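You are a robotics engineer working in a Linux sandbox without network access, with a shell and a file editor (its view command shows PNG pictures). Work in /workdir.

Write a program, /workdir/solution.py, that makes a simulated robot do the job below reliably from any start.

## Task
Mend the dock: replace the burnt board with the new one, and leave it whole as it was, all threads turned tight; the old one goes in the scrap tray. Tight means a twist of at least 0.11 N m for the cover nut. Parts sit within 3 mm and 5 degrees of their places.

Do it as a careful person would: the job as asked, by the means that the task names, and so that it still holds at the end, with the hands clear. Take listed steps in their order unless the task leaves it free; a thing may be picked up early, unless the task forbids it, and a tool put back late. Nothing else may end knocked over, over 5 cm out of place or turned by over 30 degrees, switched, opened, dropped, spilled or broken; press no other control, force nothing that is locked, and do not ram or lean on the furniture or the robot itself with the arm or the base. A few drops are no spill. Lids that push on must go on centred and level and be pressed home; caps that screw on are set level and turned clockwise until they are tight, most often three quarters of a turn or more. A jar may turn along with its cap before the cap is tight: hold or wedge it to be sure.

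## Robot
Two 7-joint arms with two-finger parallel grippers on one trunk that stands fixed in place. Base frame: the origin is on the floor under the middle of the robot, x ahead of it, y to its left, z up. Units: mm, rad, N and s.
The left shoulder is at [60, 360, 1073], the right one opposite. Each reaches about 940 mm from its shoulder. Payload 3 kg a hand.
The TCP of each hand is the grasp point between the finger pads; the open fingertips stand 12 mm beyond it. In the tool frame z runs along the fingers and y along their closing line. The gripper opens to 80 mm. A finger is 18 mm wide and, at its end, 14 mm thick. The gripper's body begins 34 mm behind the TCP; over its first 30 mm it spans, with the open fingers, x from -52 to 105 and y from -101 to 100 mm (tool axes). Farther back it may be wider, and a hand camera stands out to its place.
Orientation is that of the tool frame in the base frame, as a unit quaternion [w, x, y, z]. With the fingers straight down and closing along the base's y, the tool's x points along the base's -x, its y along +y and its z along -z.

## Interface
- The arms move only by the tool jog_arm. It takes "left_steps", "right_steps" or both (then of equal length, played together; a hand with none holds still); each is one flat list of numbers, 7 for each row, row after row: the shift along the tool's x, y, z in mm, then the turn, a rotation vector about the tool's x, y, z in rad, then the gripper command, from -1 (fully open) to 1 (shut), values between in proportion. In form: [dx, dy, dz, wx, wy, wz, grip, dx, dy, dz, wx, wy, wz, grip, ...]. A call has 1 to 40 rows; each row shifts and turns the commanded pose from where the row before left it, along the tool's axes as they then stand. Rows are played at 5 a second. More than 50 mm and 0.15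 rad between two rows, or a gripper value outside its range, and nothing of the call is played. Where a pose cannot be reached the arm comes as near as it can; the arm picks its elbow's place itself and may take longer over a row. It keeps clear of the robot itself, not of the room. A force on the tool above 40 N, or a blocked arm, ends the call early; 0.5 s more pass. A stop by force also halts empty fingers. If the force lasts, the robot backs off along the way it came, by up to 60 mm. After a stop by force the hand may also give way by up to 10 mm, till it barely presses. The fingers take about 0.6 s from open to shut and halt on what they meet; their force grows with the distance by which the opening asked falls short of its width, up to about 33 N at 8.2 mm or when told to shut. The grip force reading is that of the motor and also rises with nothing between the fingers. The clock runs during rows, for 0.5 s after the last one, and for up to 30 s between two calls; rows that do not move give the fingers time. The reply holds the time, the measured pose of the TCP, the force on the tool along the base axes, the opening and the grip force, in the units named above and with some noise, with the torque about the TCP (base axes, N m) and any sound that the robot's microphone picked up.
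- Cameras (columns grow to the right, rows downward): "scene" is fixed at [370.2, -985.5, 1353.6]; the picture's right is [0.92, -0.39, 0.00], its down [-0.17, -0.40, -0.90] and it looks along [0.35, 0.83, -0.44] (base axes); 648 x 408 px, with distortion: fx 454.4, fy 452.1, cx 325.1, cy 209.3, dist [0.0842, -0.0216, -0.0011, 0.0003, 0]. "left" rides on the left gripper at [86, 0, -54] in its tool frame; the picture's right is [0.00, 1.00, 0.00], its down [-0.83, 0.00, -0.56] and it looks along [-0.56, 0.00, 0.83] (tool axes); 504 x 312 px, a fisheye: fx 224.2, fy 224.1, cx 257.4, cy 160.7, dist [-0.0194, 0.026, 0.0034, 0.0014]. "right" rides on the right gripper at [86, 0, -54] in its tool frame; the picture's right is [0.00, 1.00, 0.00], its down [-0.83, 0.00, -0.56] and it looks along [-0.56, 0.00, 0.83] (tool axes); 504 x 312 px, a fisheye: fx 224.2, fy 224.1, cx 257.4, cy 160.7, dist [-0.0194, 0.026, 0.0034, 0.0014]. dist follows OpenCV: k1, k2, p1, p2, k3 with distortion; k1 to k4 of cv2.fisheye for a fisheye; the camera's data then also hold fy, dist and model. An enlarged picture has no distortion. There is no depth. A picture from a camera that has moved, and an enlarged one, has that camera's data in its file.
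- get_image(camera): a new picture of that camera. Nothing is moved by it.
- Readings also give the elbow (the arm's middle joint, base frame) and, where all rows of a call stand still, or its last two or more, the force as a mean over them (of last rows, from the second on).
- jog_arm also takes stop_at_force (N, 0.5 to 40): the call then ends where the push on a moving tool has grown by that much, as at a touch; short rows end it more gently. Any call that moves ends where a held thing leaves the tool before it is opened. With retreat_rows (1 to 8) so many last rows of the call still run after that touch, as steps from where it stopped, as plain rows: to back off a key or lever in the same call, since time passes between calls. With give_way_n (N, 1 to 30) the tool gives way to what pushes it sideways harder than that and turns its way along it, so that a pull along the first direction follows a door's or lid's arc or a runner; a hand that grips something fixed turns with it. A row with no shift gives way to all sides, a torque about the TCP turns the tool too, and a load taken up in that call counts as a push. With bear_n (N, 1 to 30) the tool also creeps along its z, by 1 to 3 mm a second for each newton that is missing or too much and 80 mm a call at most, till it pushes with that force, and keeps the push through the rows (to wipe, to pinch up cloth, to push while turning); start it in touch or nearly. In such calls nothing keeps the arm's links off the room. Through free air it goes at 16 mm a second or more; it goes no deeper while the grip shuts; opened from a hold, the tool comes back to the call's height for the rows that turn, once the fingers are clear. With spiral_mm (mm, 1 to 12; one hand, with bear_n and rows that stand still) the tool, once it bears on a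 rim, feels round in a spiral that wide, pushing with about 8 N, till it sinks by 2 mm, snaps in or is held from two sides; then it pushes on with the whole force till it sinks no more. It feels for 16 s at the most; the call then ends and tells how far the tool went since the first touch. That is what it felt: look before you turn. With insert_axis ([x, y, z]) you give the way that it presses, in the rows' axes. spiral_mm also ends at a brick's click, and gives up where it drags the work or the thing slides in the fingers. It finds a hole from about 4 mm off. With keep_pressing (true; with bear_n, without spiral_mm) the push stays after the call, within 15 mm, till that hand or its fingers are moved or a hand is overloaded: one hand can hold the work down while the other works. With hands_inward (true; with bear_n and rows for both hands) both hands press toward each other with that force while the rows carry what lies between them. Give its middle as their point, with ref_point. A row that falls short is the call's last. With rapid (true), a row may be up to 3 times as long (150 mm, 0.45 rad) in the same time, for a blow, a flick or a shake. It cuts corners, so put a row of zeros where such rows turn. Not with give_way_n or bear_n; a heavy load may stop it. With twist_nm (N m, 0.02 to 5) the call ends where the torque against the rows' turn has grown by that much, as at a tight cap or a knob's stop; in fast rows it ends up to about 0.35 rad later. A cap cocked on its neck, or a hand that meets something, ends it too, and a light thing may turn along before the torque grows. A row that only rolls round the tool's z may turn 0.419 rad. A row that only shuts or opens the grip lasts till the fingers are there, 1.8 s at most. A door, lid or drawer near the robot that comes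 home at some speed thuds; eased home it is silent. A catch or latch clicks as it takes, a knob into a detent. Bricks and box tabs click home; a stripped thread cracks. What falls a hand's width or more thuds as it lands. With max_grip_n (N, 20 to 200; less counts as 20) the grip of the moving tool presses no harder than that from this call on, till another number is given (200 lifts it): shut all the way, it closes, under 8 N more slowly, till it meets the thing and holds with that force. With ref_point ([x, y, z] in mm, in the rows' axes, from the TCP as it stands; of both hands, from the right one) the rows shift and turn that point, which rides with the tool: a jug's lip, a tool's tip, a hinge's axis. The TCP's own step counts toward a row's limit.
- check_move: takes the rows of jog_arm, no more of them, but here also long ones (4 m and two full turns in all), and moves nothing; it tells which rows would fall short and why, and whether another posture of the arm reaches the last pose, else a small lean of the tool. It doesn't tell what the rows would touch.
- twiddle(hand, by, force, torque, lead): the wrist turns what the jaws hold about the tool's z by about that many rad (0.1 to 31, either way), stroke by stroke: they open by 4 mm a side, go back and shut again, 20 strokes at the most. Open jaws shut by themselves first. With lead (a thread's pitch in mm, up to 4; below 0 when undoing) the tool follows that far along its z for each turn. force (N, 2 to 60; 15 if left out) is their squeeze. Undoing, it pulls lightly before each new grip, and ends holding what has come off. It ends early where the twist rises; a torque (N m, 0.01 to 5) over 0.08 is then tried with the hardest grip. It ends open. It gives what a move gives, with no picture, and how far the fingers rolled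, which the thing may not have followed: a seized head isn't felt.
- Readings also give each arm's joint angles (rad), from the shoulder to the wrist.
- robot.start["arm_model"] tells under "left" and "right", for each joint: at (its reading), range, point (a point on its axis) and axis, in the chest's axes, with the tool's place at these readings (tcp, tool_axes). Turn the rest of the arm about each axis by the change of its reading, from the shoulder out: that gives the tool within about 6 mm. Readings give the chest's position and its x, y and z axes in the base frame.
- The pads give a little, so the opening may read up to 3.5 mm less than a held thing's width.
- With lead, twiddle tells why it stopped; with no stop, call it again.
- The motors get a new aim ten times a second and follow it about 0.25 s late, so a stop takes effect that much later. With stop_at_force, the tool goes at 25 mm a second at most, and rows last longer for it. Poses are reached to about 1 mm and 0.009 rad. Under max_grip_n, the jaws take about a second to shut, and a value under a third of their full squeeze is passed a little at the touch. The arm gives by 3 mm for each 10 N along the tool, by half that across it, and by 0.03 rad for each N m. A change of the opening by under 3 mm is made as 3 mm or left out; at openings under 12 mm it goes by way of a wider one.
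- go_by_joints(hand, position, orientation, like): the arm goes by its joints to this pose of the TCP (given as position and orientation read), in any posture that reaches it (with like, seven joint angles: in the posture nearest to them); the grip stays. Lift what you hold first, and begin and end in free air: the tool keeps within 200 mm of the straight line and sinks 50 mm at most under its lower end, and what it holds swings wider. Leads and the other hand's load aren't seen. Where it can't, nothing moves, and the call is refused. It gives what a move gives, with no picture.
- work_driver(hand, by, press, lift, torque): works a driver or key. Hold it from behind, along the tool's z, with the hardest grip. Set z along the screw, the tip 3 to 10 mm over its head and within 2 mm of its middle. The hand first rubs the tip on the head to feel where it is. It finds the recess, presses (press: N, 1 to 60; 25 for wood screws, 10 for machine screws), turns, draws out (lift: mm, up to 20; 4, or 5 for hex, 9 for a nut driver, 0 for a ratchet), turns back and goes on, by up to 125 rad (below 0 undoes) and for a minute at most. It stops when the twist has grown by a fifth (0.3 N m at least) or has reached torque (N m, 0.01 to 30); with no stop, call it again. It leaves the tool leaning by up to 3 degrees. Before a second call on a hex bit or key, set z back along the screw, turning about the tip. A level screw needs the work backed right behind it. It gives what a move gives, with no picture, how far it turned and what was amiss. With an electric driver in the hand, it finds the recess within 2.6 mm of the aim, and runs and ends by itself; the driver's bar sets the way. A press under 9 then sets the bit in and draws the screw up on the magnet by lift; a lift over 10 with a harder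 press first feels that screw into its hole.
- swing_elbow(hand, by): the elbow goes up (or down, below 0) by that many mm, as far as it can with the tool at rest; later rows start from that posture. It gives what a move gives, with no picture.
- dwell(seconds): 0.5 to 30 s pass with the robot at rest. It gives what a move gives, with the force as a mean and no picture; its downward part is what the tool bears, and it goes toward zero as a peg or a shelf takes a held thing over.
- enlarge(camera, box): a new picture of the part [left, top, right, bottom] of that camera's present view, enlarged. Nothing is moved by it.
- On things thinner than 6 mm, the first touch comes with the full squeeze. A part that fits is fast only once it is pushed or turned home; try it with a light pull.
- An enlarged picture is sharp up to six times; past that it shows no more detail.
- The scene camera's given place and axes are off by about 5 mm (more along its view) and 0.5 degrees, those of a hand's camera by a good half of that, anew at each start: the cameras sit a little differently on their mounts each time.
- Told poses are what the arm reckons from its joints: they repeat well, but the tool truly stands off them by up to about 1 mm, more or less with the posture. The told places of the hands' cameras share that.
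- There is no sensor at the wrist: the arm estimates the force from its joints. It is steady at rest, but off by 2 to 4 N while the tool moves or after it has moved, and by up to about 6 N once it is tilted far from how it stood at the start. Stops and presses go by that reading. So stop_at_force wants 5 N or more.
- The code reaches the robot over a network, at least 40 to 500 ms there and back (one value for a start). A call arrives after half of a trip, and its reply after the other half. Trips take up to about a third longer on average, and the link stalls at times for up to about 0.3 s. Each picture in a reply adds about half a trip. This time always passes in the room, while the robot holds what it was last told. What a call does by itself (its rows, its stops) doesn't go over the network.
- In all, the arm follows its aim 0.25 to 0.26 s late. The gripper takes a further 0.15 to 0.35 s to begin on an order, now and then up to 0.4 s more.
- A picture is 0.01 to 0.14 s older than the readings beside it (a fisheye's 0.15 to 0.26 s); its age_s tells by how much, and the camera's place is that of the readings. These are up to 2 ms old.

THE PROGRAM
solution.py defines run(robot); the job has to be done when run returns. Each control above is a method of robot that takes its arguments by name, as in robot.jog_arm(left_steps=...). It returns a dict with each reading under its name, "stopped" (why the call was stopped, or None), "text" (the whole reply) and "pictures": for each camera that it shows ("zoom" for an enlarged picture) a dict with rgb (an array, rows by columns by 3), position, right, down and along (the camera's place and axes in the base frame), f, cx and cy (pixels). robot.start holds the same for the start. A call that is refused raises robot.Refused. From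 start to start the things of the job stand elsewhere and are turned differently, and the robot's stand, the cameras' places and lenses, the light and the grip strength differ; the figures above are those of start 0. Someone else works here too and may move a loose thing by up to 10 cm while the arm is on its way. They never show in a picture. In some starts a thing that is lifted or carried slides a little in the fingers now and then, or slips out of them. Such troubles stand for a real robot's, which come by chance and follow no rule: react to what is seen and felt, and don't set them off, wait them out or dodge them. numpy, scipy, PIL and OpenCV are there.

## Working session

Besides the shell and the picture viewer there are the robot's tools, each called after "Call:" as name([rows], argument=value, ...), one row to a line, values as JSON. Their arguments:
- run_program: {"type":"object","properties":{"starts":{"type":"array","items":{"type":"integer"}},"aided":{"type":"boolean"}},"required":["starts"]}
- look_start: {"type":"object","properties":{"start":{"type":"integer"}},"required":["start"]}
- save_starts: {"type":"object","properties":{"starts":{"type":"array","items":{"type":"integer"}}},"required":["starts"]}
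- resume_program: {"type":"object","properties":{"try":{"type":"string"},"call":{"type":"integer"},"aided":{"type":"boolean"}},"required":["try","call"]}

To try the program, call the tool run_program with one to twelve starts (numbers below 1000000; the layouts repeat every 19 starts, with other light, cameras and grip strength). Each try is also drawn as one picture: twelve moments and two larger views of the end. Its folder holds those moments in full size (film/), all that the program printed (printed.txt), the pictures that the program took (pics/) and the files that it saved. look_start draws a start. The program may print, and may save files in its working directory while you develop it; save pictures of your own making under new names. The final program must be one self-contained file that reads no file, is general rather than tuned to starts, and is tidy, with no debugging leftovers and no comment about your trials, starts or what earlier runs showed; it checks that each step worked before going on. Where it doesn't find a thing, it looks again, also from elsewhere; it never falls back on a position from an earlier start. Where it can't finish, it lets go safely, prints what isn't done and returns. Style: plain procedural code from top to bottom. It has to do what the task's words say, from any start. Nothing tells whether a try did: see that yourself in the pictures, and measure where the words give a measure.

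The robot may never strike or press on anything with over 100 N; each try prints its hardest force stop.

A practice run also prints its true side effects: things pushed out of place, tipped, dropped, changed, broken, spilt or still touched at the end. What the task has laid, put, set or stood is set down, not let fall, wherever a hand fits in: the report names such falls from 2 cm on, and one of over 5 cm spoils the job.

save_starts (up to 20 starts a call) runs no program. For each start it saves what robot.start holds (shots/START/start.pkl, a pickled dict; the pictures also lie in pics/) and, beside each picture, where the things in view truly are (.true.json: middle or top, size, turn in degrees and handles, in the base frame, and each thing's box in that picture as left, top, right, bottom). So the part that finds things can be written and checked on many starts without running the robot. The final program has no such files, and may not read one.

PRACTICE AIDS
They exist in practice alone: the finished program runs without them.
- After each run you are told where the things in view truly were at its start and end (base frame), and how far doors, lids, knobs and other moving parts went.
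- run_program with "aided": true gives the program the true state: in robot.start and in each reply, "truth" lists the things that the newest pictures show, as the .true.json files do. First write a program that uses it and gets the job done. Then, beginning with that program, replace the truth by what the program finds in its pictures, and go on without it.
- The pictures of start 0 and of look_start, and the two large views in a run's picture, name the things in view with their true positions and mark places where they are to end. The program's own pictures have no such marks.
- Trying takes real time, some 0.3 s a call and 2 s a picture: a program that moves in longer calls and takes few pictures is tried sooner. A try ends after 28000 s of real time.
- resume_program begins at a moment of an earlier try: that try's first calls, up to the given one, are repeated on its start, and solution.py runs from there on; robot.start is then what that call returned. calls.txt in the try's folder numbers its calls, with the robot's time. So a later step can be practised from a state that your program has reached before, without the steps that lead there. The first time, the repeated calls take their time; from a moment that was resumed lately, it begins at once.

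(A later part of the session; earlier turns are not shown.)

```bash
cd /workdir && grep -vE "^ *[0-9.]+ +(fit|lower|stop|align|hold|close_range)" runs/020_start33/log.txt | awk '$1+0>1340 || /DROP|Setback/' | cut -c1-165 | tail -52
```

```text
1551.5 > screw_on right nut c507
1551.5  > turn_over right nut c507
1551.5   > move_to_spot right nut 1 ways ..  (125.00, 60.00) c507
1563.2    choose_spot right nut 1 ways ..  (125.00, 60.00) -> ({left turn0 op30 odd0.0 tilt0}, [697.4 466.4 851.4 y90.0 t0.0])
1573.5    > close_on right nut {left turn0 op30 odd0.0 tilt0} [697.4 466.4 851.4 y90.0 t0.0] False c516
1587.6    > set_down left [697.4 466.4 851.4 y90.0 t0.0] c523
DROP ('right nut', ('screw_on', 'right nut')) row 32 at 694.2 455.4 885.3 y87.4 t0.3 c524
1596.9     TRUTH [{'centre': [696.0, 139.0, 902.0], 'yaw': 112.0, 'tilt': 0}, {'centre': [686.0, 432.0, 855.0], 'yaw': -92.0, 'tilt': 180}]
Setback: the right nut slipped out of the fingers.
1598.8 > search left right nut [694.18 455.46 859.36] c526
1604.8  identify v162 right nut [676.18 431.46 856.36] [856.36 871.36 895.36] -> (0.94, left nut#1, [690.3 431.2 844.6 y-0.0 t0.1])
1604.8  identify v163 right nut [650.18 435.46 895.36] [856.36 871.36 895.36] -> (0.92, left nut#1, [690.8 431.3 844.1 y-0.0 t0.0])
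1604.8  identify v164 right nut [796.18 351.46 895.36] [856.36 871.36 895.36] -> (0.71, left nut, [815.5 381.1 878.1 y0.6 t36.9])
1604.8  identify v165 right nut [828.18 337.46 871.36] [856.36 871.36 895.36] -> (0.71, left nut, [818.5 380.2 876.5 y1.0 t33.3])
1604.8  identify v166 right nut [794.18 385.46 895.36] [856.36 871.36 895.36] -> (0.76, left nut, [814.8 381.2 878.7 y0.6 t36.2])
1620.3  identify v167+168 right nut [690.33 431.22 844.57] [851.36 859.36 867.36 875.36 886.36 898.36] -> (0.84, left nut#1, [685.2 432.1 850.9 y-0.0 t0.1])
1620.3 > screw_on right nut c538
1620.3  > turn_over right nut c538
1620.3   > move_to_spot right nut 1 ways ..  (125.00, 60.00) c538
1633.7    choose_spot right nut 1 ways ..  (125.00, 60.00) -> ({left turn0 op30 odd0.0 tilt0}, [769.4 466.4 851.4 y90.0 t0.0])
1643.3    > close_on right nut {left turn0 op30 odd0.0 tilt0} [769.4 466.4 851.4 y90.0 t0.0] False c546
1657.2    > set_down left [769.4 466.4 851.4 y90.0 t0.0] c553
1676.8   > close_on right nut {left turnNone op30 oddNone tilt33} [771.7 467.1 850.6 y90.0 t0.0] c562
1707.2 screw_on -> False
1707.2 > search left right nut [771.72 467.1  850.58] c573
1713.0  identify v176 right nut [765.72 475.1  856.36] [856.36 871.36 895.36] -> (0.57, left nut#1, [780.1 476.7 846.5 y5.2 t37.9])
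1713.0  identify v177 right nut [737.72 473.1  895.36] [856.36 871.36 895.36] -> (0.55, left nut#1, [788.0 479.2 840.7 y0.0 t0.0])
1713.0  identify v178 right nut [803.72 367.1  895.36] [856.36 871.36 895.36] -> (0.31, left nut#1, [807.9 387.2 892.0 y1.9 t38.2])
1713.0  identify v179 right nut [833.72 341.1  871.36] [856.36 871.36 895.36] -> (0.29, left nut#1, [838.2 378.9 864.8 y0.0 t0.0])
1727.8  identify v180+181 right nut [780.11 476.71 846.47] [851.36 859.36 867.36 875.36 886.36 898.36] -> (0.68, left nut#2, [779.0 480.5 852.2 y-146.2 t30.8])
1727.8 > screw_on right nut c584
1727.8  > turn_over right nut c584
1727.8   > move_to_spot right nut 1 ways ..  (125.00, 60.00) c584
1742.9    choose_spot right nut 1 ways ..  (125.00, 60.00) -> ({left turn0 op30 odd2.75 tilt28}, [685.4 466.4 851.4 y90.0 t0.0])
1762.7    > close_on right nut {left turn0 op30 odd0.0 tilt0} [685.4 466.4 851.4 y90.0 t0.0] False c596
1777.9    > set_down left [685.4 466.4 851.4 y90.0 t0.0] c603
Setback: the right nut slipped out of the fingers.
1785.8 > search left right nut [733.72 473.19 859.36] c606
1790.9  identify v189 right nut [699.72 441.19 856.36] [856.36 871.36 895.36] -> (0.94, left nut, [710.0 440.0 845.3 y0.0 t0.0])
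1801.3  identify v190+191 right nut [710.   440.01 845.3 ] [851.36 859.36 867.36 875.36 886.36 898.36] -> (0.81, left nut, [705.7 440.8 851.2 y0.0 t0.0])
1801.3 > screw_on right nut c614
1829.1  > close_on right nut {left turn0 op30 odd0.0 tilt0} [705.8 440.8 851.0 y0.0 t0.0] True c624
1854.0  > push_home left right nut [699.7 26.7 902.9 y-0.1 t0.0] c636
1926.3  twiddle 31 None 19.722 699.8 26.3 914.4 y129.4 t0.4 27.0
1986.4  twiddle 31 None 15.882 698.5 26.5 912.9 y119.3 t1.2 26.1
2011.4  twiddle 31 the twist at the wrist rose to the torque asked for 2.601 698.0 25.8 912.8 y166.2 t1.3 26.3
2026.9 screw_on -> True
2026.9 > search left tray [714.2  -68.29 861.46] c652
2032.7  identify v204 tray [712.2  -70.29 859.58] [859.58] -> (0.84, tray, [714.6 -68.2 861.5 y15.9 t0.6])
2037.2 > scrap burnt board c658
2037.2 scrap -> True
2037.2 > park left c658
```

```bash
cd /workdir && wc -l src/*.py && cat dev/build.sh && cat src/a_head.py src/b_models.py
```

```text
   59 src/a_head.py
  132 src/b_models.py
  400 src/c_vision.py
  251 src/d_robot.py
  384 src/e_look.py
  511 src/f_job.py
 1737 total
#!/bin/bash
cd /workdir; cat src/[a-f]_*.py > final.py
if [ "$1" = final ]; then cp final.py solution.py; else cat final.py dev/dbg.py $2 > solution.py; fi
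python3 -c "import ast;ast.parse(open('solution.py').read())" && python3 -c "exec(open('solution.py').read())" && wc -l final.py
"""Mend the dock: open it, scrap the burnt board, fit the new one, close it and tighten the nuts.

Parts are found by fitting simple solid models to the pictures of the hand cameras.
Lengths are in mm and angles in degrees; a pose is a 4 x 4 matrix in the base frame.
"""
import cv2
import numpy as np
from scipy.optimize import least_squares
from scipy.spatial.transform import Rotation


# ---------------------------------------------------------------- geometry

def unit(vectors):
    return vectors / (np.linalg.norm(vectors, axis=-1, keepdims=True) + 1e-9)


def pose_at(position, yaw=0.0):
    pose = np.eye(4)
    pose[:3, :3] = Rotation.from_euler("z", yaw, degrees=True).as_matrix()
    pose[:3, 3] = position
    return pose


def turned(rotation_vector, position=(0, 0, 0)):
    pose = pose_at(position)
    pose[:3, :3] = Rotation.from_rotvec(rotation_vector, degrees=True).as_matrix()
    return pose


def carry_points(pose, points):
    return np.asarray(points, float) @ pose[:3, :3].T + pose[:3, 3]


def raised(pose, height):
    return pose_at([0, 0, height]) @ pose


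def wrap(angle, period=360.0):
    return (angle + period / 2) % period - period / 2


def yaw_of(pose):
    return np.degrees(np.arctan2(-pose[0, 1], pose[1, 1]))


def tilt_of(pose):
    return np.degrees(np.arccos(min(1.0, abs(pose[2, 2]))))


def levelled(pose):
    return pose_at(pose[:3, 3], yaw_of(pose))


def apart(pose, other):
    return np.linalg.norm(pose[:2, 3] - other[:2, 3])


inverse = np.linalg.inv


# ---------------------------------------------------------------- part models
# A model is a list of convex solids in the part's own frame, z = 0 at its foot.
# A solid with a colour is looked for in the pictures; its weight tells how much it counts.

def prism(outline, low, high, colour, weight):
    """A solid: its corners, its faces as planes, and points on its edges with the two faces that meet there."""
    count = len(outline)
    corners = np.array([[*point, z] for z in (low, high) for point in outline], float)
    normals = unit(np.cross(np.roll(corners[:count], -1, 0) - corners[:count], [0, 0, 1]))
    planes = np.r_[np.c_[normals, (normals * corners[:count]).sum(axis=1)], [[0, 0, 1, high + 0.03], [0, 0, -1, -low]]]
    pairs = [(k, (k + 1) % count) for k in range(count)]
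    edges = [(a, b, a, count + 1) for a, b in pairs] + [(count + a, count + b, a, count) for a, b in pairs]
    edges += [(b, count + b, a, b) for a, b in pairs if high - low > 2]
    rows = []
    for start, end, *faces in edges:
        way = corners[end] - corners[start]
        steps = max(1, int(np.linalg.norm(way) / 2.5))
        rows += [[*(corners[start] + way * (k + 0.5) / steps), *unit(way), *faces] for k in range(steps)]
    rows = np.array(rows)
    return dict(corners=corners, planes=planes, points=rows[:, :3], tangents=rows[:, 3:6], faces=rows[:, 6:].astype(int),
                colour=colour, weight=weight)


def box(x, y, length, width, low, high, colour=None, weight=0.0):
    corners = np.array([[1, 1], [-1, 1], [-1, -1], [1, -1]]) * [length / 2, width / 2] + [x, y]
    return prism(corners, low, high, colour, weight)


def disc(x, y, diameter, low, high, colour=None, weight=0.0):
    """A round solid; oval if two diameters are given."""
    count = int(np.clip(np.max(diameter) * 2, 6, 24))
    angles = np.arange(count) * 2 * np.pi / count
    outline = np.c_[np.cos(angles), np.sin(angles)] * diameter / 2 / np.cos(np.pi / count)
    return prism(outline + [x, y], low, high, colour, weight)


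def moved(model, pose):
    return [dict(solid, corners=carry_points(pose, solid["corners"]), points=carry_points(pose, solid["points"]),
                 tangents=solid["tangents"] @ pose[:3, :3].T,
                 planes=(solid["planes"] * [1, 1, 1, -1]) @ inverse(pose) * [1, 1, 1, -1]) for solid in model]


def corners_of(model):
    return np.concatenate([solid["corners"] for solid in model])


def board_model(transformer, capacitors, marks):
    return ([box(0, 0, 60, 42, 0, 1.6, "pcb", 2),
             box(-3, 0, 19.8, 19.8, 1.6, 15.4, transformer, 2),
             box(-3, 0, 20.3, 6.7, 1.6, 15.8, "no " + transformer, 0.5),
             box(-23, -6, 8.8, 18, 1.6, 8.2, "white", 1.5)]
            + [disc(19, y, 7.6, 1.6, 11.8) for y in (-12, -2)]
            + [disc(19, y, 7.6, 11.9, 11.9, capacitors, 0.4) for y in (-12, -2)]
            + [disc(x, 16, 4, 1.6, 1.6, "no pcb", 0.1) for x in (-25, 25)] + marks)


def can_model(length, width, height):
    return [box(0, 0, length, width, 0, height - 0.1), box(0, 0, length, width, height, height, "grey", 1)]


STUD_X, HOLE_PITCH, THREAD_PITCH, MAT_THICKNESS = 56.0, 7.92, 0.8, 8.0
RIM_HEIGHT, COVER_TOP, STUD_TOP = 35.0, 39.0, 47.0

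NUT = [disc(0, 0, 18, 2.5, 11, "black", 1), disc(0, 0, 13, 0, 2.5), disc(0, 0, 5.6, 11, 11, "dark", 0.1)]
FALLEN_NUT = [NUT[0], disc(0, 0, 13, 0, 2.5, "black", 0.3), NUT[2], disc(0, 0, 5.6, -0.05, -0.05, "dark", 0.1)]
STUD = [disc(0, 0, 5, 0, 7.2, "light", 1), disc(0, 0, 3.1, 7.2, 8, "light", 0.2)]
COVER = ([box(0, 0, 140, 100, 0, 4, "cover", 3)]
         + [box(0, y, 55, 12, 4, 22) for y in (-20.5, 20.5)]
         + [box(x, 0, 3.2, 8.2, 4, 4.5, "gold", 0.25) for x in (-12, -4, 4, 12)])
SCORCH = [disc(8, -5.3, (40, 29.4), 1.6, 1.65, "brown"), disc(9.5, -5, (35, 25), 1.6, 1.7, "black")]
HOLES = np.array([[HOLE_PITCH * i, HOLE_PITCH * j, 27.05] for j in range(-2, 3) for i in range(-3, 4)])
SHIELD = can_model(69.2, 51.4, 27) + [disc(x, y, 1.9, z, z, "dark", 0.04) for x, y, z in HOLES]
WALLS = [(0, 48.5, 134, 3), (0, -48.5, 134, 3), (68.5, 0, 3, 94), (-68.5, 0, 3, 94)]
POSTS = [disc(x, 0, size, 0, top) for x in (-STUD_X, STUD_X) for size, top in ((12, RIM_HEIGHT), (5, STUD_TOP))]
PINS = [disc(x, y, 3, 0, 17) for x in (-25, 25) for y in (-16, 16)]
HOUSING_WALLS = [box(*wall, 0, RIM_HEIGHT - 0.1) for wall in WALLS] + POSTS
HOUSING = HOUSING_WALLS + [box(*wall, RIM_HEIGHT, RIM_HEIGHT, "light", 0.5) for wall in WALLS]
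TRAY = [box(0, 0, 115.5, 100, 21, 23.5, "red", 1), box(0, 0, 110, 95, 0, 21, "red", 0.5)]
TRAY_WALLS = [box(*wall, 0, 24) for wall in ((0, 47.5, 115, 5), (0, -47.5, 115, 5), (55, 0, 5, 100), (-55, 0, 5, 100))]
TRAY_FLOOR = np.array([52.0, 45.0, 4.0])


def shape(model, period, slant, rough=None, solid=None, floor=0.0, doubt=0.0, **handling):
    """One way in which a thing can lie.

    model: what is fitted; rough: what is searched for from afar; solid: what the hand keeps clear of;
    period: the turn after which it looks the same, 0 if round; slant: how far from level it is looked for;
    floor: the height that the fingertips stay above; doubt: what is taken off its score against the other ways.
    Handling: grip, the grasp point; jaws, for each way to close on it the turn, the width and the opening;
    entry, its way down into its seat; tipping, the grasp point and the hand's last lean for turning it over.
    """
    solid = solid or model[:4]
    return dict(handling, model=model, period=period, slant=slant, rough=rough or model, floor=floor, doubt=doubt,
                corners=corners_of(solid), points=np.concatenate([part["points"] for part in solid]), solid=solid)


def board_shapes(transformer, capacitors, marks):
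    model = board_model(transformer, capacitors, marks)
    underside = [box(0, 0, 42, 60, 14, 15.6, "pcb", 1), box(0, 0, 20, 20, 0, 14), box(0, 0, 16, 16, 15.7, 15.7, "pcb", 2)]
    return [shape(model, 360, 5.0, solid=model[:6], floor=1.6, grip=[-3, 0, 17.5], jaws=[(0, 19.5, 31)], entry=7.0),
            shape(underside, 180, 5.0, doubt=0.25, grip=[0, 0, 19], jaws=[(0, 59.5, 72), (90, 41.5, 52)],
                  tipping=([-12, 0, 18], 80))]


def fallen_shield(length, width, height, jaws, tipping):
    return shape(can_model(length, width, height), 180, 2.0, doubt=0.25, grip=[0, 0, height - 1],
                 jaws=jaws, tipping=([0, 0, height - 4], tipping))


NUT_SHAPES = [shape(NUT, 0, 0.1, solid=NUT[:2], grip=[0, 0, 13.5], jaws=[(0, 16.6, 30)], entry=3.0),
              shape(moved(FALLEN_NUT, turned([0, 180, 0], [0, 0, 11])), 0, 0.1, doubt=0.02,
                    grip=[0, 0, 13], jaws=[(0, 16.6, 30)], tipping=([0, 0, 15.7], 50)),
              shape(moved(FALLEN_NUT, turned([0, -90, 0], [6.75, 0, 9])), 360, 0.5, doubt=0.02,
                    grip=[0, 0, 14], jaws=[(0, 17, 30), (90, 10.5, 24)], tipping=([-4, 0, 15.7], 50))]

# By thing: how it lies the right way up, then how else it may lie after a fall.
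SHAPES = {
    "housing": [shape(HOUSING, 180, 0.2, [box(0, 0, 140, 100, 0, RIM_HEIGHT, "grey", 1)], HOUSING_WALLS + PINS)],
    "tray": [shape(TRAY, 180, 0.5, TRAY[:1], TRAY_WALLS)],
    "cover": [shape(COVER, 180, 2.0, solid=COVER[:3], floor=4.0, grip=[0, 0, 19], jaws=[(0, 52.7, 70)], entry=12.0)],
    "shield": [shape(SHIELD, 180, 2.0, SHIELD[:2], SHIELD[:1], grip=[0, 0, 28], entry=6.5,
                     jaws=[(0, 51.3, 58), (0, 51.3, 54.5), (90, 69, 78)]),
               fallen_shield(51.4, 69.2, 27, [(0, 69, 79), (90, 51.3, 58)], 56),
               fallen_shield(27, 69.2, 51.4, [(0, 69, 79), (90, 26.8, 36)], 50),
               fallen_shield(27, 51.4, 69.2, [(0, 51.3, 64), (90, 26.8, 36)], 50)],
    "burnt board": board_shapes("brown", "black", SCORCH),
    "new board": board_shapes("yellow", "blue", []),
    "left nut": NUT_SHAPES,
    "right nut": NUT_SHAPES,
}
```

```bash
cd /workdir && cat src/d_robot.py
```

```text
# ---------------------------------------------------------------- the arms
# A hand's pose is its tool frame turned upright: z points up the fingers and the camera looks along x.

FLIP = np.diag([-1.0, 1.0, -1.0, 1.0])
SIDES = {"left": 1, "right": -1}
FINGERTIP, FINGER_HALF_WIDTH, FINGER_THICKNESS, BODY_HEIGHT = 12.0, 9.0, 14.0, 34.0
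BODY_BACK, BODY_FRONT, BODY_SIDE = -105.0, 52.0, 101.0
BODY_CORNERS = np.array([[x, side * y, z] for side in (-1, 1)
                         for x, y, z in ((-105, 45, 52), (-32, 101, 34), (32, 101, 34), (52, 101, 44))])
WRIST_HEIGHT, WRIST_OFFSET, ARM_LENGTH, ROLL_RANGE = 207.0, 88.0, 719.0, 164.0
TOUCH_FORCE = 9.0

state = {}      # the robot, its last readings, the hand at work and where the work area ends
hands = {}      # by hand: commanded pose, grip, load and camera
places = {}     # by thing: its last known pose
shapes = {}     # by thing: the way that it lies
seats = {}      # by part: its place in the housing's frame
lost = set()    # the parts that have to be searched for
ledges = {}     # points on what else the fingers may meet: the mat's edge, and by part what they met beside it


class Setback(Exception):
    """A step went wrong in a way that another attempt may mend."""


class Stuck(Exception):
    """The job cannot be finished."""


def call(control, **arguments):
    reply = getattr(state["robot"], control)(**arguments)
    state["readings"].update(reply)
    return reply


def hand_pose(hand):
    pose = pose_at(state["readings"][hand + "_position"])
    pose[:3, :3] = Rotation.from_quat(np.roll(state["readings"][hand + "_orientation"], -1)).as_matrix()
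    return pose @ FLIP


def jaw_width(hand):
    return state["readings"][hand + "_width"]


def reach_left(hand, pose):
    """How many mm more the arm could stretch at this pose."""
    wrist = pose[:3, 3] + WRIST_HEIGHT * pose[:3, 2] - hands[hand]["shoulder"]
    return ARM_LENGTH - np.hypot(np.hypot(*wrist[:2]) - WRIST_OFFSET, wrist[2])


def middle_yaw(hand, pose):
    """The hand's yaw at the middle of the wrist's roll."""
    x, y, _ = pose[:3, 3] - hands[hand]["shoulder"]
    return np.degrees(np.arctan2(y, x)) - 45 * SIDES[hand]


def roll_left(hand, pose):
    return ROLL_RANGE - abs(wrap(yaw_of(pose) - middle_yaw(hand, pose)))


def room_left(pose):
    """How far the hand's body is inside the work area's right end."""
    return carry_points(pose, BODY_CORNERS)[:, 1].min() - state["right end"]


def within_reach(hand, pose, spare=3.0):
    """The pose, drawn into the work area and toward the shoulder as far as the arm's length asks."""
    pose = pose_at([0, max(0.0, -room_left(pose)), 0]) @ pose
    for _ in range(300):
        if reach_left(hand, pose) >= spare:
            break
        pose = pose_at(2 * unit((hands[hand]["shoulder"] - pose[:3, 3]) * [1, 1, 0])) @ pose
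    return pose


def poses_between(hand, start, goal, step):
    """A straight way that turns the wrist the way round that it can go."""
    yaws = [middle_yaw(hand, pose) + wrap(yaw_of(pose) - middle_yaw(hand, pose)) for pose in (start, goal)]
    leans = [offset_between(levelled(pose), pose)[3:] for pose in (start, goal)]
    turn = abs(yaws[1] - yaws[0]) + 1.5 * np.linalg.norm(leans[1] - leans[0])
    count = int(np.ceil(max(np.linalg.norm(goal[:3, 3] - start[:3, 3]) / step, turn / 7.5, 1e-6)))
    return [pose_at(start[:3, 3] * (1 - t) + goal[:3, 3] * t, yaws[0] * (1 - t) + yaws[1] * t)
            @ turned(leans[0] * (1 - t) + leans[1] * t) for t in np.arange(1, count + 1) / count]


def go(hand, *goals, step=40.0, guarded=False):
    """Move through the goals and come to rest. Gives whether the way was free; a lost load is a setback."""
    own, rows = hands[hand], []
    for goal in goals:
        for pose in poses_between(hand, own["aim"], goal, step):
            offset = offset_between(own["aim"] @ FLIP, pose @ FLIP)
            rows.append([*offset[:3], *np.radians(offset[3:]), own["grip"]])
            own["aim"] = pose
    rows += [[0.0] * 6 + [own["grip"]]] * 3
    options = dict(stop_at_force=TOUCH_FORCE) if guarded else {}
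    stopped = ""
    while rows and not stopped:
        steps, rows = [float(value) for row in rows[:40] for value in row], rows[40:]
        stopped = call("jog_arm", **{hand + "_steps": steps}, **options)["stopped"] or ""
    miss = offset_between(own["aim"], hand_pose(hand))
    arrived = not stopped and np.linalg.norm(miss[:3]) < 3 and np.linalg.norm(miss[3:]) < 2
    own["aim"] = nudged(own["aim"], miss[None] * (0.4 if arrived else 1.0))[0]
    if own["load"] and (jaw_width(hand) < own["width"] - 4 or "left the tool" in stopped):
        name = own["load"]
        let_go(hand)
        places[name] = pose_at([*places[name][:2, 3], mat_height()], yaw_of(places[name]))
        lost.add(name)
        raise Setback(f"the {name} slipped out of the fingers")
    return arrived


def set_jaws(hand, opening):
    grip = 1 - opening / 40
    if abs(grip - hands[hand]["grip"]) > 0.01:
        hands[hand]["grip"] = grip
        call("jog_arm", **{hand + "_steps": [0.0] * 6 + [grip]})


def let_go(hand):
    """Open the fingers and draw the hand up and back."""
    own = hands[hand]
    places[own["load"]], own["load"] = hand_pose(hand) @ own["hold"], None
    set_jaws(hand, own["opening"])
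    go(hand, within_reach(hand, raised(own["aim"] @ pose_at([0, 0, 15]), 15)), step=10.0)


def lower(hand, goal, beyond=0.0, slow=5.0):
    """Feel the way down to the goal, and that much beyond. Gives the height over the goal at the end."""
    for _ in range(2):
        start = hand_pose(hand)[2, 3] - goal[2, 3]
        if start < slow + 3 or go(hand, raised(goal, slow), step=4.0, guarded=True):
            go(hand, raised(goal, -beyond), step=1.5, guarded=True)
        height = hand_pose(hand)[2, 3] - goal[2, 3]
        if height < 1.5 or start - height < 1.0:
            break
    return height


def lift(hand, height):
    goal = raised(hands[hand]["aim"], height)
    if not any(go(hand, goal, step=3.0, guarded=True) for _ in range(3)):
        raise Setback(f"the {hands[hand]['load']} did not come free")


def align(hand, goal, tolerance=0.4):
    """Go to the goal, and again until the hand stands that close to it sideways."""
    for _ in range(4):
        go(hand, goal, step=5.0, guarded=True)
        if apart(hand_pose(hand), goal) < tolerance:
            break


# ---------------------------------------------------------------- keeping clear

def mat_height():
    return places["housing"][2, 3]


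def corners_at(name, pose=None):
    return carry_points(places[name] if pose is None else pose, shapes[name]["corners"])


def known_points(but=None):
    """Points on the edges of all things known."""
    return np.concatenate([carry_points(pose, shapes[name]["points"]) for name, pose in places.items() if name != but]
                          + list(ledges.values()))


def under_body(x, y, margin):
    return (x > BODY_BACK - margin) & (x < BODY_FRONT + margin) & (np.abs(y) < BODY_SIDE + margin)


def headroom(pose, points, opening, load, margin):
    """How far the hand's body, and its fingers with their load, are above the given points."""
    x, y, z = carry_points(inverse(pose), points).T
    fingers = (np.abs(x) < FINGER_HALF_WIDTH + margin) & (np.abs(y) < opening / 2 + FINGER_THICKNESS + margin)
    gaps = [BODY_HEIGHT - z[under_body(x, y, margin)], -FINGERTIP - z[fingers]]
    if load is not None:
        least, most = load.min(axis=0), load.max(axis=0)
        gaps.append(least[2] - z[(x > least[0] - margin) & (x < most[0] + margin)
                                 & (y > least[1] - margin) & (y < most[1] + margin)])
    return np.min(np.concatenate(gaps), initial=np.inf)


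def can_work(hand, pose, points, opening, spare=0.0):
    """Whether the arm reaches this pose with the hand's body and its open fingers clear of the points."""
    if reach_left(hand, pose) < 7 + spare or roll_left(hand, pose) < 8 + spare or room_left(pose) < spare:
        return False
    x, y, z = carry_points(inverse(pose), points).T
    out = np.abs(y) - opening / 2
    fingers = ((np.abs(x) < FINGER_HALF_WIDTH + 1) & (z > -FINGERTIP - 1)
               & (out > -1) & (out < FINGER_THICKNESS + 1 + np.maximum(z - 6, 0)))
    return not (fingers | under_body(x, y, 3 + spare) & (z > BODY_HEIGHT - 3)).any()


def travel(hand, goal):
    """Rise, cross over and come to stand at or above the goal, no higher than the things on the way ask."""
    own, load = hands[hand], None
    step, margin, gap, floor = 20.0, 14.0, 12.0, mat_height() + 45
    if own["load"]:
        step, margin, gap = 12.0, 6.0, 10.0 if own["width"] > 18 else 6.0
        load = corners_at(own["load"], own["hold"])
    way = [own["aim"]] + poses_between(hand, own["aim"], goal, step)
    points, heights = known_points(own["load"]), []
    for share, pose in zip(np.linspace(0, 1, len(way)), way):
        if own["load"]:
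            floor = pose[2, 3] + mat_height() + 6 + gap - carry_points(pose, load)[:, 2].min()
        elif share < 1:
            floor = max(pose[2, 3], mat_height() + (85 if apart(way[0], goal) > 25 else 45))
        else:
            floor = mat_height() + 45
        heights.append(max(floor, pose[2, 3] + gap - headroom(pose, points, jaw_width(hand), load, margin),
                           goal[2, 3] if apart(pose, goal) < 30 else 0))
    heights = [max(heights[max(0, k - 1):k + 2]) for k in range(len(way))] + [heights[-1]]
    way = [within_reach(hand, raised(pose, height - pose[2, 3])) for pose, height in zip(way + [goal], heights)]
    if not go(hand, *way, step=15.0 if own["load"] else 40.0) and not go(hand, way[-1], guarded=True):
        raise Setback(f"the {hand} hand did not get through")


def parking(hand):
    return pose_at(hands[hand]["shoulder"] + [390, 140 * SIDES[hand], 130])


def park(hand):
    """Up, back toward the trunk and out to the side."""
    rest, now = parking(hand), hands[hand]["aim"]
    up = within_reach(hand, raised(now, max(0.0, rest[2, 3] - 200 - now[2, 3])))
    go(hand, up, pose_at([rest[0, 3], up[1, 3], rest[2, 3]]), rest)


def use(hand):
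    """Make this the hand at work, with the other out of its way and its camera calibrated."""
    if state["working"] != hand:
        park(state["working"])
        state["working"] = hand
        rest = parking(hand)
        go(hand, pose_at([rest[0, 3], places["housing"][1, 3], rest[2, 3]]))
    if not hands[hand]["calibrated"]:
        calibrate(hand)
    return hand


def best_hand(pose):
    """The hand at work if it reaches well above the pose with ease, else the one that reaches it better."""
    pose = raised(levelled(pose), 40)
    if reach_left(state["working"], pose) >= 20:
        return state["working"]
    return max(hands, key=lambda hand: reach_left(hand, pose))
```

```bash
cd /workdir && cat src/e_look.py
```

```text
# ---------------------------------------------------------------- finding things

SURE, CLEAR = 0.5, 0.8      # the scores from which a fit counts as the thing, and needs no second try
BENCH_GUESS = 850.0


def look(hand, corners=None):
    """A picture from the hand's camera; enlarged around the corners, if given."""
    own = hands[hand]
    picture = None
    if corners is not None:
        lens = dict(own["lens"], told=hand_pose(hand) @ own["camera"], mount=own["mount"])
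        pixels = to_pixels(lens, corners)
        least, most = np.clip(pixels.min(axis=0) - 12, 0, own["size"]), np.clip(pixels.max(axis=0) + 12, 0, own["size"])
        if (most - least).min() > 20:
            middle, half = (least + most) / 2, np.maximum((most - least) / 2, 42)
            window = np.r_[np.maximum(middle - half, 0), np.minimum(middle + half, own["size"])]
            picture = call("enlarge", camera=hand, box=[int(value) for value in window])["pictures"]["zoom"]
    if picture is None:
        picture = call("get_image", camera=hand)["pictures"][hand]
    return make_view(picture, hand_pose(hand), jaw_width(hand), own["mount"], own["cast"])


def look_past_load(hand, corners=None):
    own, view = hands[hand], look(hand, corners)
    for solid in shapes[own["load"]]["solid"]:
        view = hide(view, carry_points(hand_pose(hand) @ own["hold"], solid["corners"] * 1.03))
    return view


def look_closely(hand, corners, yaws, height=38.0):
    """Enlarged pictures of the corners, taken from that height above them at each of the yaws."""
    point, views = [*corners[:, :2].mean(axis=0), corners[:, 2].max() + height], []
    for yaw in yaws:
        travel(hand, within_reach(hand, pose_at(point, yaw), 5.0))
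        views.append(look(hand, corners))
    return views


def two_sides(hand, pose, last=None):
    """Two yaws at right angles that the wrist can take over this pose, ending with the last if that is given."""
    middle = middle_yaw(hand, pose)
    yaw = middle + np.clip(wrap((yaw_of(hands[hand]["aim"]) if last is None else last) - middle), -150, 150)
    other = yaw - 90 * np.sign(yaw - middle + 1e-6)
    return (yaw, other) if last is None else (other, yaw)


def overview(hand, point, yaw=0.0):
    """A wide picture of the bench around a point."""
    stand = pose_at([*point[:2], mat_height() + 190], yaw) @ pose_at([-70, 0, 0])
    set_jaws(hand, 80)
    travel(hand, within_reach(hand, stand, 20.0))
    return look(hand)


def fit_shape(views, shape, guess, height_spread=4.0, slant=None):
    slant = slant or shape["slant"]
    spread = [3, 3, height_spread, slant, slant, 3 if shape["period"] else 0.01]
    return fit_from(views, shape["model"], guess, spread, guess if tilt_of(guess) > 4 else levelled(guess))


def candidates(views, shape, around, span, heights):
    """Poses at which the colours suggest this shape, with how well they match, the likeliest first."""
    found, yaws = [], np.arange(0, shape["period"] or 1, 5.0 if np.ptp(shape["corners"]) > 30 else 15.0)
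    for height in heights:
        for pose in sweep(views, shape["rough"], [*around[:2], height], span, yaws, 4):
            found.append((colour_match(views, shape["rough"], pose), pose))
    kept = []
    for match, pose in sorted(found, key=lambda item: -item[0]):
        if match > 0.2 and all(np.abs(offset_between(pose, other)).max() > 12 for _, other in kept):
            kept.append((match, pose))
    return kept


def nearest_turn(name, pose):
    """Of the turns that look alike, the one nearest to the last known."""
    change = wrap(yaw_of(pose) - yaw_of(places.get(name, pose)))
    return pose @ pose_at([0, 0, 0], 180 * (shapes[name]["period"] == 180 and abs(change) > 90))


def recognise(views, name, guess):
    """The thing's pose if the views show it at or near the guess, else None."""
    best = fit_shape(views, shapes[name], guess)
    if best[1] < CLEAR:
        for _, pose in candidates(views, shapes[name], guess[:3, 3], 30, [guess[2, 3]])[:3]:
            pose, score = fit_shape(views, shapes[name], pose)
            best = max(best, (pose, score - 0.05), key=lambda fit: fit[1])
    return nearest_turn(name, best[0]) if best[1] >= SURE else None


def identify(views, name, around, heights):
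    """The best fit near a point among all the ways in which the thing can lie: score, shape and pose."""
    twins = [pose for other, pose in places.items() if other != name and SHAPES[other] is SHAPES[name]]
    best = 0.0, SHAPES[name][0], None
    for shape in SHAPES[name]:
        guesses = poses_by_holes(views) if shape["model"] is SHIELD else []
        guesses += [pose for _, pose in candidates(views, shape, around, 36, heights)[:3]]
        for slant in (shape["slant"], 12.0)[:1 + ("grip" in shape)]:
            for guess in guesses:
                if best[0] >= CLEAR and (best[1] is shape or best[1]["period"] and not best[1]["doubt"]):
                    break
                pose, score = fit_shape(views, shape, guess, 5.0, slant)
                if (score - shape["doubt"] > best[0] - best[1]["doubt"] + 0.02 * (slant > shape["slant"])
                        and tilt_of(pose) < 40 and all(apart(pose, twin) > 10 for twin in twins)):
                    best = score, shape, pose
    return best


def space_around(name, point):
    """The corners of a box that holds the thing, however it lies near the point."""
    half = np.abs(SHAPES[name][0]["corners"][:, :2]).max() + 20
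    tallest = max(shape["corners"][:, 2].max() for shape in SHAPES[name])
    return point + corners_of([box(0, 0, 2 * half, 2 * half, -5, tallest + 5)])


def search(hand, name, around):
    """Look for a thing from several places, farther afield each time, and note where and how it lies."""
    dock, loose = places["housing"][:3, 3], "grip" in SHAPES[name][0]
    far, near = (mat_height() + np.array(steps if loose else [0]) for steps in ([-3, 12, 36], [-8, 0, 8, 16, 27, 39]))
    sideways = -90.0 * SIDES[hand]
    for point, yaw, span in ((around, 0, 140), (around, sideways, 140), (around + [90, 0, 0], 0, 200),
                             (dock, 0, 300), (dock + [0, 250, 0], 0, 300), (dock + [60, -100, 0], sideways, 300)):
        view = overview(hand, point, yaw)
        hints = sorted((hint for shape in SHAPES[name] for hint in candidates([view], shape, point, span, far)),
                       key=lambda hint: np.linalg.norm(hint[1][:2, 3] - around[:2]) / 1000 - hint[0])
        spots, fits = [dock] * (name == "shield"), []
        for _, pose in hints:
            if len(spots) < 5 and all(np.linalg.norm(pose[:2, 3] - spot[:2]) > 25 for spot in spots):
                spots.append(pose[:3, 3])
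        for spot in spots:
            fits.append(identify([look(hand, space_around(name, spot))], name, spot, far))
            if fits[-1][0] >= CLEAR and not fits[-1][1]["doubt"]:
                break
        fits = sorted((fit for fit in fits if fit[0] > SURE - 0.15), key=lambda fit: fit[1]["doubt"] - fit[0])
        for score, shape, pose in fits[:3]:
            if loose and not (score >= CLEAR and shape["period"] and not shape["doubt"]):
                space = space_around(name, pose[:3, 3])
                views = look_closely(hand, space, two_sides(hand, pose), max(30.0, np.ptp(space[:, 0]) / 2))
                score, shape, pose = identify(views, name, pose[:3, 3], near)
            if score >= SURE + shape["doubt"] / 2:
                shapes[name] = shape
                note_place(name, nearest_turn(name, pose))
                lost.discard(name)
                return
    raise Stuck(f"the {name} was not found")


def locate(hand, name, yaw=None):
    """Measure a thing from close by, a small one from two sides, searching for it if it is not where it was."""
    for _ in range(6):
        guess, corners = places[name], corners_at(name)
        if np.ptp(shapes[name]["corners"]) < 30:
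            yaws = two_sides(hand, guess, yaw)
        else:
            turns = [yaw_of(guess), yaw_of(guess) + 180] if yaw is None else [yaw]
            yaws = [max(turns, key=lambda angle: min(40, roll_left(hand, pose_at(guess[:3, 3], angle))))]
        pose = recognise(look_closely(hand, corners, yaws, 42.0 if len(yaws) == 1 else 32.0), name, guess)
        if pose is None:
            search(hand, name, guess[:3, 3])
            continue
        note_place(name, pose)
        if apart(pose, guess) < 4 and abs(wrap(yaw_of(pose) - yaw_of(guess))) < 5:
            return pose
    raise Stuck(f"the {name} could not be measured")


def note_place(name, pose):
    """Note a thing's pose; what is in the dock moves with the housing."""
    if name == "housing":
        pose = levelled(pose)
        for part in [part for part in seats if is_seated(part, 3.0)]:
            places[part] = pose @ inverse(places[name]) @ places[part]
    if name in ledges and apart(pose, places[name]) > 2:
        del ledges[name]
    places[name] = pose


def seat_of(name):
    return places["housing"] @ seats[name]


def resting_pose(name):
    return places[name] if tilt_of(places[name]) > 2.5 else levelled(places[name])


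def is_upright(name):
    return shapes[name] is SHAPES[name][0]


def is_seated(name, slack=1.0):
    period = shapes[name]["period"]
    shift = carry_points(inverse(seat_of(name)), places[name][:3, 3])
    twist = wrap(yaw_of(places[name]) - yaw_of(seat_of(name)), period) if period else 0.0
    return (name not in lost and is_upright(name) and np.hypot(*shift[:2]) < 2.0 * slack and abs(shift[2]) < 2.0 * slack
            and tilt_of(places[name]) < 2.5 * slack and abs(twist) < 3 * slack)


def is_aside(name):
    x, y, _ = carry_points(inverse(places["housing"]), corners_at(name)).T
    return name not in lost and (x.min() > 68 or x.max() < -68 or y.min() > 48 or y.max() < -48)


def locate_dock():
    """Measure the dock, by its cover while that is on, else by its rim. Gives the hand that did it."""
    hand = use(best_hand(places["housing"]))
    if is_seated("cover", 3.0):
        before = places["cover"]
        housing = locate(hand, "cover") @ inverse(before) @ places["housing"]
        places["cover"] = before
        note_place("housing", housing)
    elif is_aside("cover"):
        locate(hand, "housing")
    return hand


def fit_between_fingers(hand, name, guess):
    """The pose of a part between the fingers, which fix all but its slide and its swing; None if it is not seen."""
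    view = look(hand, corners_at(name, guess))
    if shapes[name]["period"]:
        spreads = [2, 0.3, 2, 0.3, 2, 0.3], [6, 0.3, 6, 0.3, 12, 0.3]
        loose = [10, 0.6, 10, 0.5, 20, 0.5]
    else:
        spreads = [0.2, 0.2, 2, 0.05, 0.05, 0.01], [0.2, 0.2, 5, 0.05, 0.05, 0.01]
        loose = [0.05, 0.05, 6, 0.05, 0.05, 0.01]
    best = None, SURE - 0.1
    for spread in spreads:
        best = max(best, fit_from([view], shapes[name]["model"], guess, spread, None, loose), key=lambda fit: fit[1])
        if best[1] > CLEAR - 0.1:
            break
    return best[0]


def close_range_bias(hand, name):
    """With the open fingers around a part: the step from where it lies to where it seems to lie from so near."""
    place = resting_pose(name)
    seen = fit_between_fingers(hand, name, place)
    return inverse(place) @ seen if seen is not None and apart(seen, place) < 2.5 else np.eye(4)


def measure_hold(hand):
    """Measure how the load sits in the fingers."""
    own = hands[hand]
    name, pose = own["load"], hand_pose(hand)
    seen = fit_between_fingers(hand, name, pose @ own["hold"] @ own["bias"])
    if seen is None:
        raise Setback(f"the {name} was not seen in the fingers")
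    own["hold"] = inverse(pose) @ seen @ inverse(own["bias"])
    if np.linalg.norm(offset_between(own["first hold"], own["hold"]) * [1 / 10, 0, 1 / 12, 0, 1 / 8, 0]) > 1:
        raise Setback(f"the {name} has slid too far in the fingers")


def is_still_there(hand, model, pose, corners):
    """With the load in hand, check that something level has not moved."""
    spread = [1.5, 1.5, 0.05, 0.02, 0.02, 0.01 if model is STUD else 1.0]
    found, score = fit_from([look_past_load(hand, corners)], model, pose, spread)
    return score > SURE - 0.12 and apart(found, pose) < 1.8


def find_dock(hand):
    """Find the closed dock from high up and note where its parts must be."""
    rest, cover = parking(hand), shapes["cover"]
    for bench in BENCH_GUESS + np.array([0, -40, 40, -80, 80]):
        for lookout in ([30, -400, -40], [130, -250, -40], [130, -480, -10]):
            stand = pose_at(rest[:3, 3] + lookout)
            go(hand, stand)
            for _, guess in candidates([look(hand)], cover, stand[:3, 3] + [200, 0, 0], 300,
                                       [bench + MAT_THICKNESS + RIM_HEIGHT])[:5]:
                pose, score = fit_shape([look(hand, corners_at("cover", guess))], cover, guess, 10.0)
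                if tilt_of(pose) < 4 and score > SURE + 0.1:
                    places["housing"] = pose_at(pose[:3, 3] - [0, 0, RIM_HEIGHT], wrap(yaw_of(pose) + 90, 180) - 90)
                    seats.update({"cover": pose_at([0, 0, RIM_HEIGHT]), "shield": pose_at([0, 0, 4.8]),
                                  "burnt board": pose_at([0, 0, 10]), "left nut": pose_at([-STUD_X, 0, COVER_TOP]),
                                  "right nut": pose_at([STUD_X, 0, COVER_TOP])})
                    places.update({name: seat_of(name) for name in seats})
                    return
    raise Stuck("the dock was not found")


def calibrate(hand):
    """Find the camera's true mount by looking at the dock while the wrist rolls."""
    own = hands[hand]
    name = "housing" if is_aside("cover") else "cover"
    set_jaws(hand, 80)
    for _ in range(4):
        cameras, poses = [], []
        stand = within_reach(hand, raised(places["housing"], 98), 25.0)
        for roll in (0, 100, 50, -50, -100):
            travel(hand, pose_at(stand[:3, 3], middle_yaw(hand, stand) + roll))
            view = look(hand, corners_at(name))
            pose = recognise([view], name, places[name])
            if pose is not None:
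                cameras.append(view["told"])
                poses.append(pose)
        if len(poses) >= 3:
            pose, mount, misfit = solve_mount(cameras, poses)
            if misfit < 1.5:
                break
        else:
            before = places[name]
            search(hand, name, before[:3, 3])
            pose = places[name]
            places["cover"] = before if name == "cover" else places["cover"]
        note_place("housing", pose_at([*pose[:2, 3], mat_height()], yaw_of(pose)))
    else:
        raise Stuck(f"the {hand} camera could not be calibrated")
    housing = raised(pose, -RIM_HEIGHT if name == "cover" else 0)
    rise = mat_height() - housing[2, 3] if any(other["calibrated"] for other in hands.values()) else 0.0
    own.update(mount=mount, calibrated=True)
    raise_camera(hand, rise)
    note_place("housing", raised(housing, rise))


def raise_camera(hand, rise):
    own = hands[hand]
    own["mount"] = inverse(own["camera"]) @ raised(own["camera"] @ own["mount"], rise)


def feel_height():
    """Touch the cover with the fingertips, which settles how high the camera sits on the hand."""
    for _ in range(3):
        hand = locate_dock()
        set_jaws(hand, 70)
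        touch = raised(places["housing"], COVER_TOP + FINGERTIP)
        if abs(wrap(yaw_of(touch) - yaw_of(hand_pose(hand)))) > 90:
            touch = touch @ pose_at([0, 0, 0], 180)
        go(hand, raised(touch, 35))
        rise = lower(hand, raised(touch, -14), slow=26.0) - 14
        go(hand, raised(touch, 45))
        if abs(rise) < 12:
            raise_camera(hand, rise)
            note_place("housing", raised(places["housing"], rise))
            return
    raise Stuck("the cover was not felt where it was seen")


# ---------------------------------------------------------------- free places

CELL = 3.0


def map_ground(hand):
    """A grid over the work area: its points, which of them are bare, and which of those are on the mat."""
    dock = places["housing"][:3, 3]
    grid = np.stack(np.meshgrid(np.arange(-240, 150, CELL), np.arange(-240, 600, CELL), [0.0], indexing="ij"), -1)
    grid = grid[:, :, 0] + dock
    mat, wood = np.zeros((2,) + grid.shape[:2], np.uint8)
    for offset in (0, 280):
        view = overview(hand, dock + [-20, offset, 0])
        for ground, colour, depth in ((mat, "mat", 0), (wood, "wood", MAT_THICKNESS)):
            ground |= sample(likeness(view, colour, 1.0) * view["seen"], to_pixels(view, grid - [0, 0, depth])) > 0.5
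    near = np.ones((5, 5), np.uint8)
    ground = dict(grid=grid, mat=np.float32(mat), bare=mat | wood | (cv2.dilate(mat, near) & cv2.dilate(wood, near)))
    ledges["mat"] = grid[(mat & cv2.dilate(wood, near)) > 0] - [0, 0, 2]
    for name in places:
        occupy(ground, corners_at(name))
    return ground


def occupy(ground, corners):
    cells = (corners[:, 1::-1] - ground["grid"][0, 0, 1::-1]) / CELL
    cv2.fillConvexPoly(ground["bare"], cv2.convexHull(np.round(cells).astype(np.int32)), 0)


def free_spots(ground, half, yaws):
    """Costs and poses at which a rectangle of these half sides lies on bare mat or bench, the handiest first."""
    grid, axis = ground["grid"], np.arange(-48, 49) * CELL
    room = cv2.distanceTransform(np.pad(ground["bare"], 1), cv2.DIST_L2, 5)[1:-1, 1:-1] * CELL
    from_mat = cv2.distanceTransform(np.uint8(ground["mat"] == 0), cv2.DIST_L2, 5) * CELL
    cells = np.stack(np.meshgrid(axis, axis, [0.0], indexing="ij"), -1)[:, :, 0]
    from_edge = grid[..., 0] - grid[ground["bare"].argmax(axis=0), 0, 0]
    spots = []
    for rank, yaw in enumerate(yaws):
        area = (np.abs(carry_points(pose_at([0, 0, 0], -yaw), cells)[..., :2]) <= np.add(half, 1)).all(axis=-1)
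        margin = cv2.erode(room, area.astype(np.uint8), borderValue=0)
        on_mat = cv2.filter2D(ground["mat"], -1, np.float32(area / area.sum()))
        cost = (np.linalg.norm(grid[..., :2] - places["housing"][:2, 3], axis=-1) - 6 * np.minimum(margin, 20)
                + 3 * np.maximum(60 - from_edge, 0) + 40 * rank
                + 20 * np.maximum(15 - cv2.erode(from_mat, area.astype(np.uint8)), 0) * (on_mat <= 0.005)
                + 400 * ((on_mat > 0.005) & (on_mat < 0.995)) + 800 * ((on_mat > 0.005) & (on_mat < 0.62)))
        for i, j in 2 * np.argwhere(margin[::2, ::2] >= 3):
            spots.append((cost[i, j], grid[i, j] - [0, 0, MAT_THICKNESS * (on_mat[i, j] < 0.005)], yaw))
    return ((cost, pose_at(point, yaw)) for cost, point, yaw in sorted(spots, key=lambda spot: spot[0]))
```

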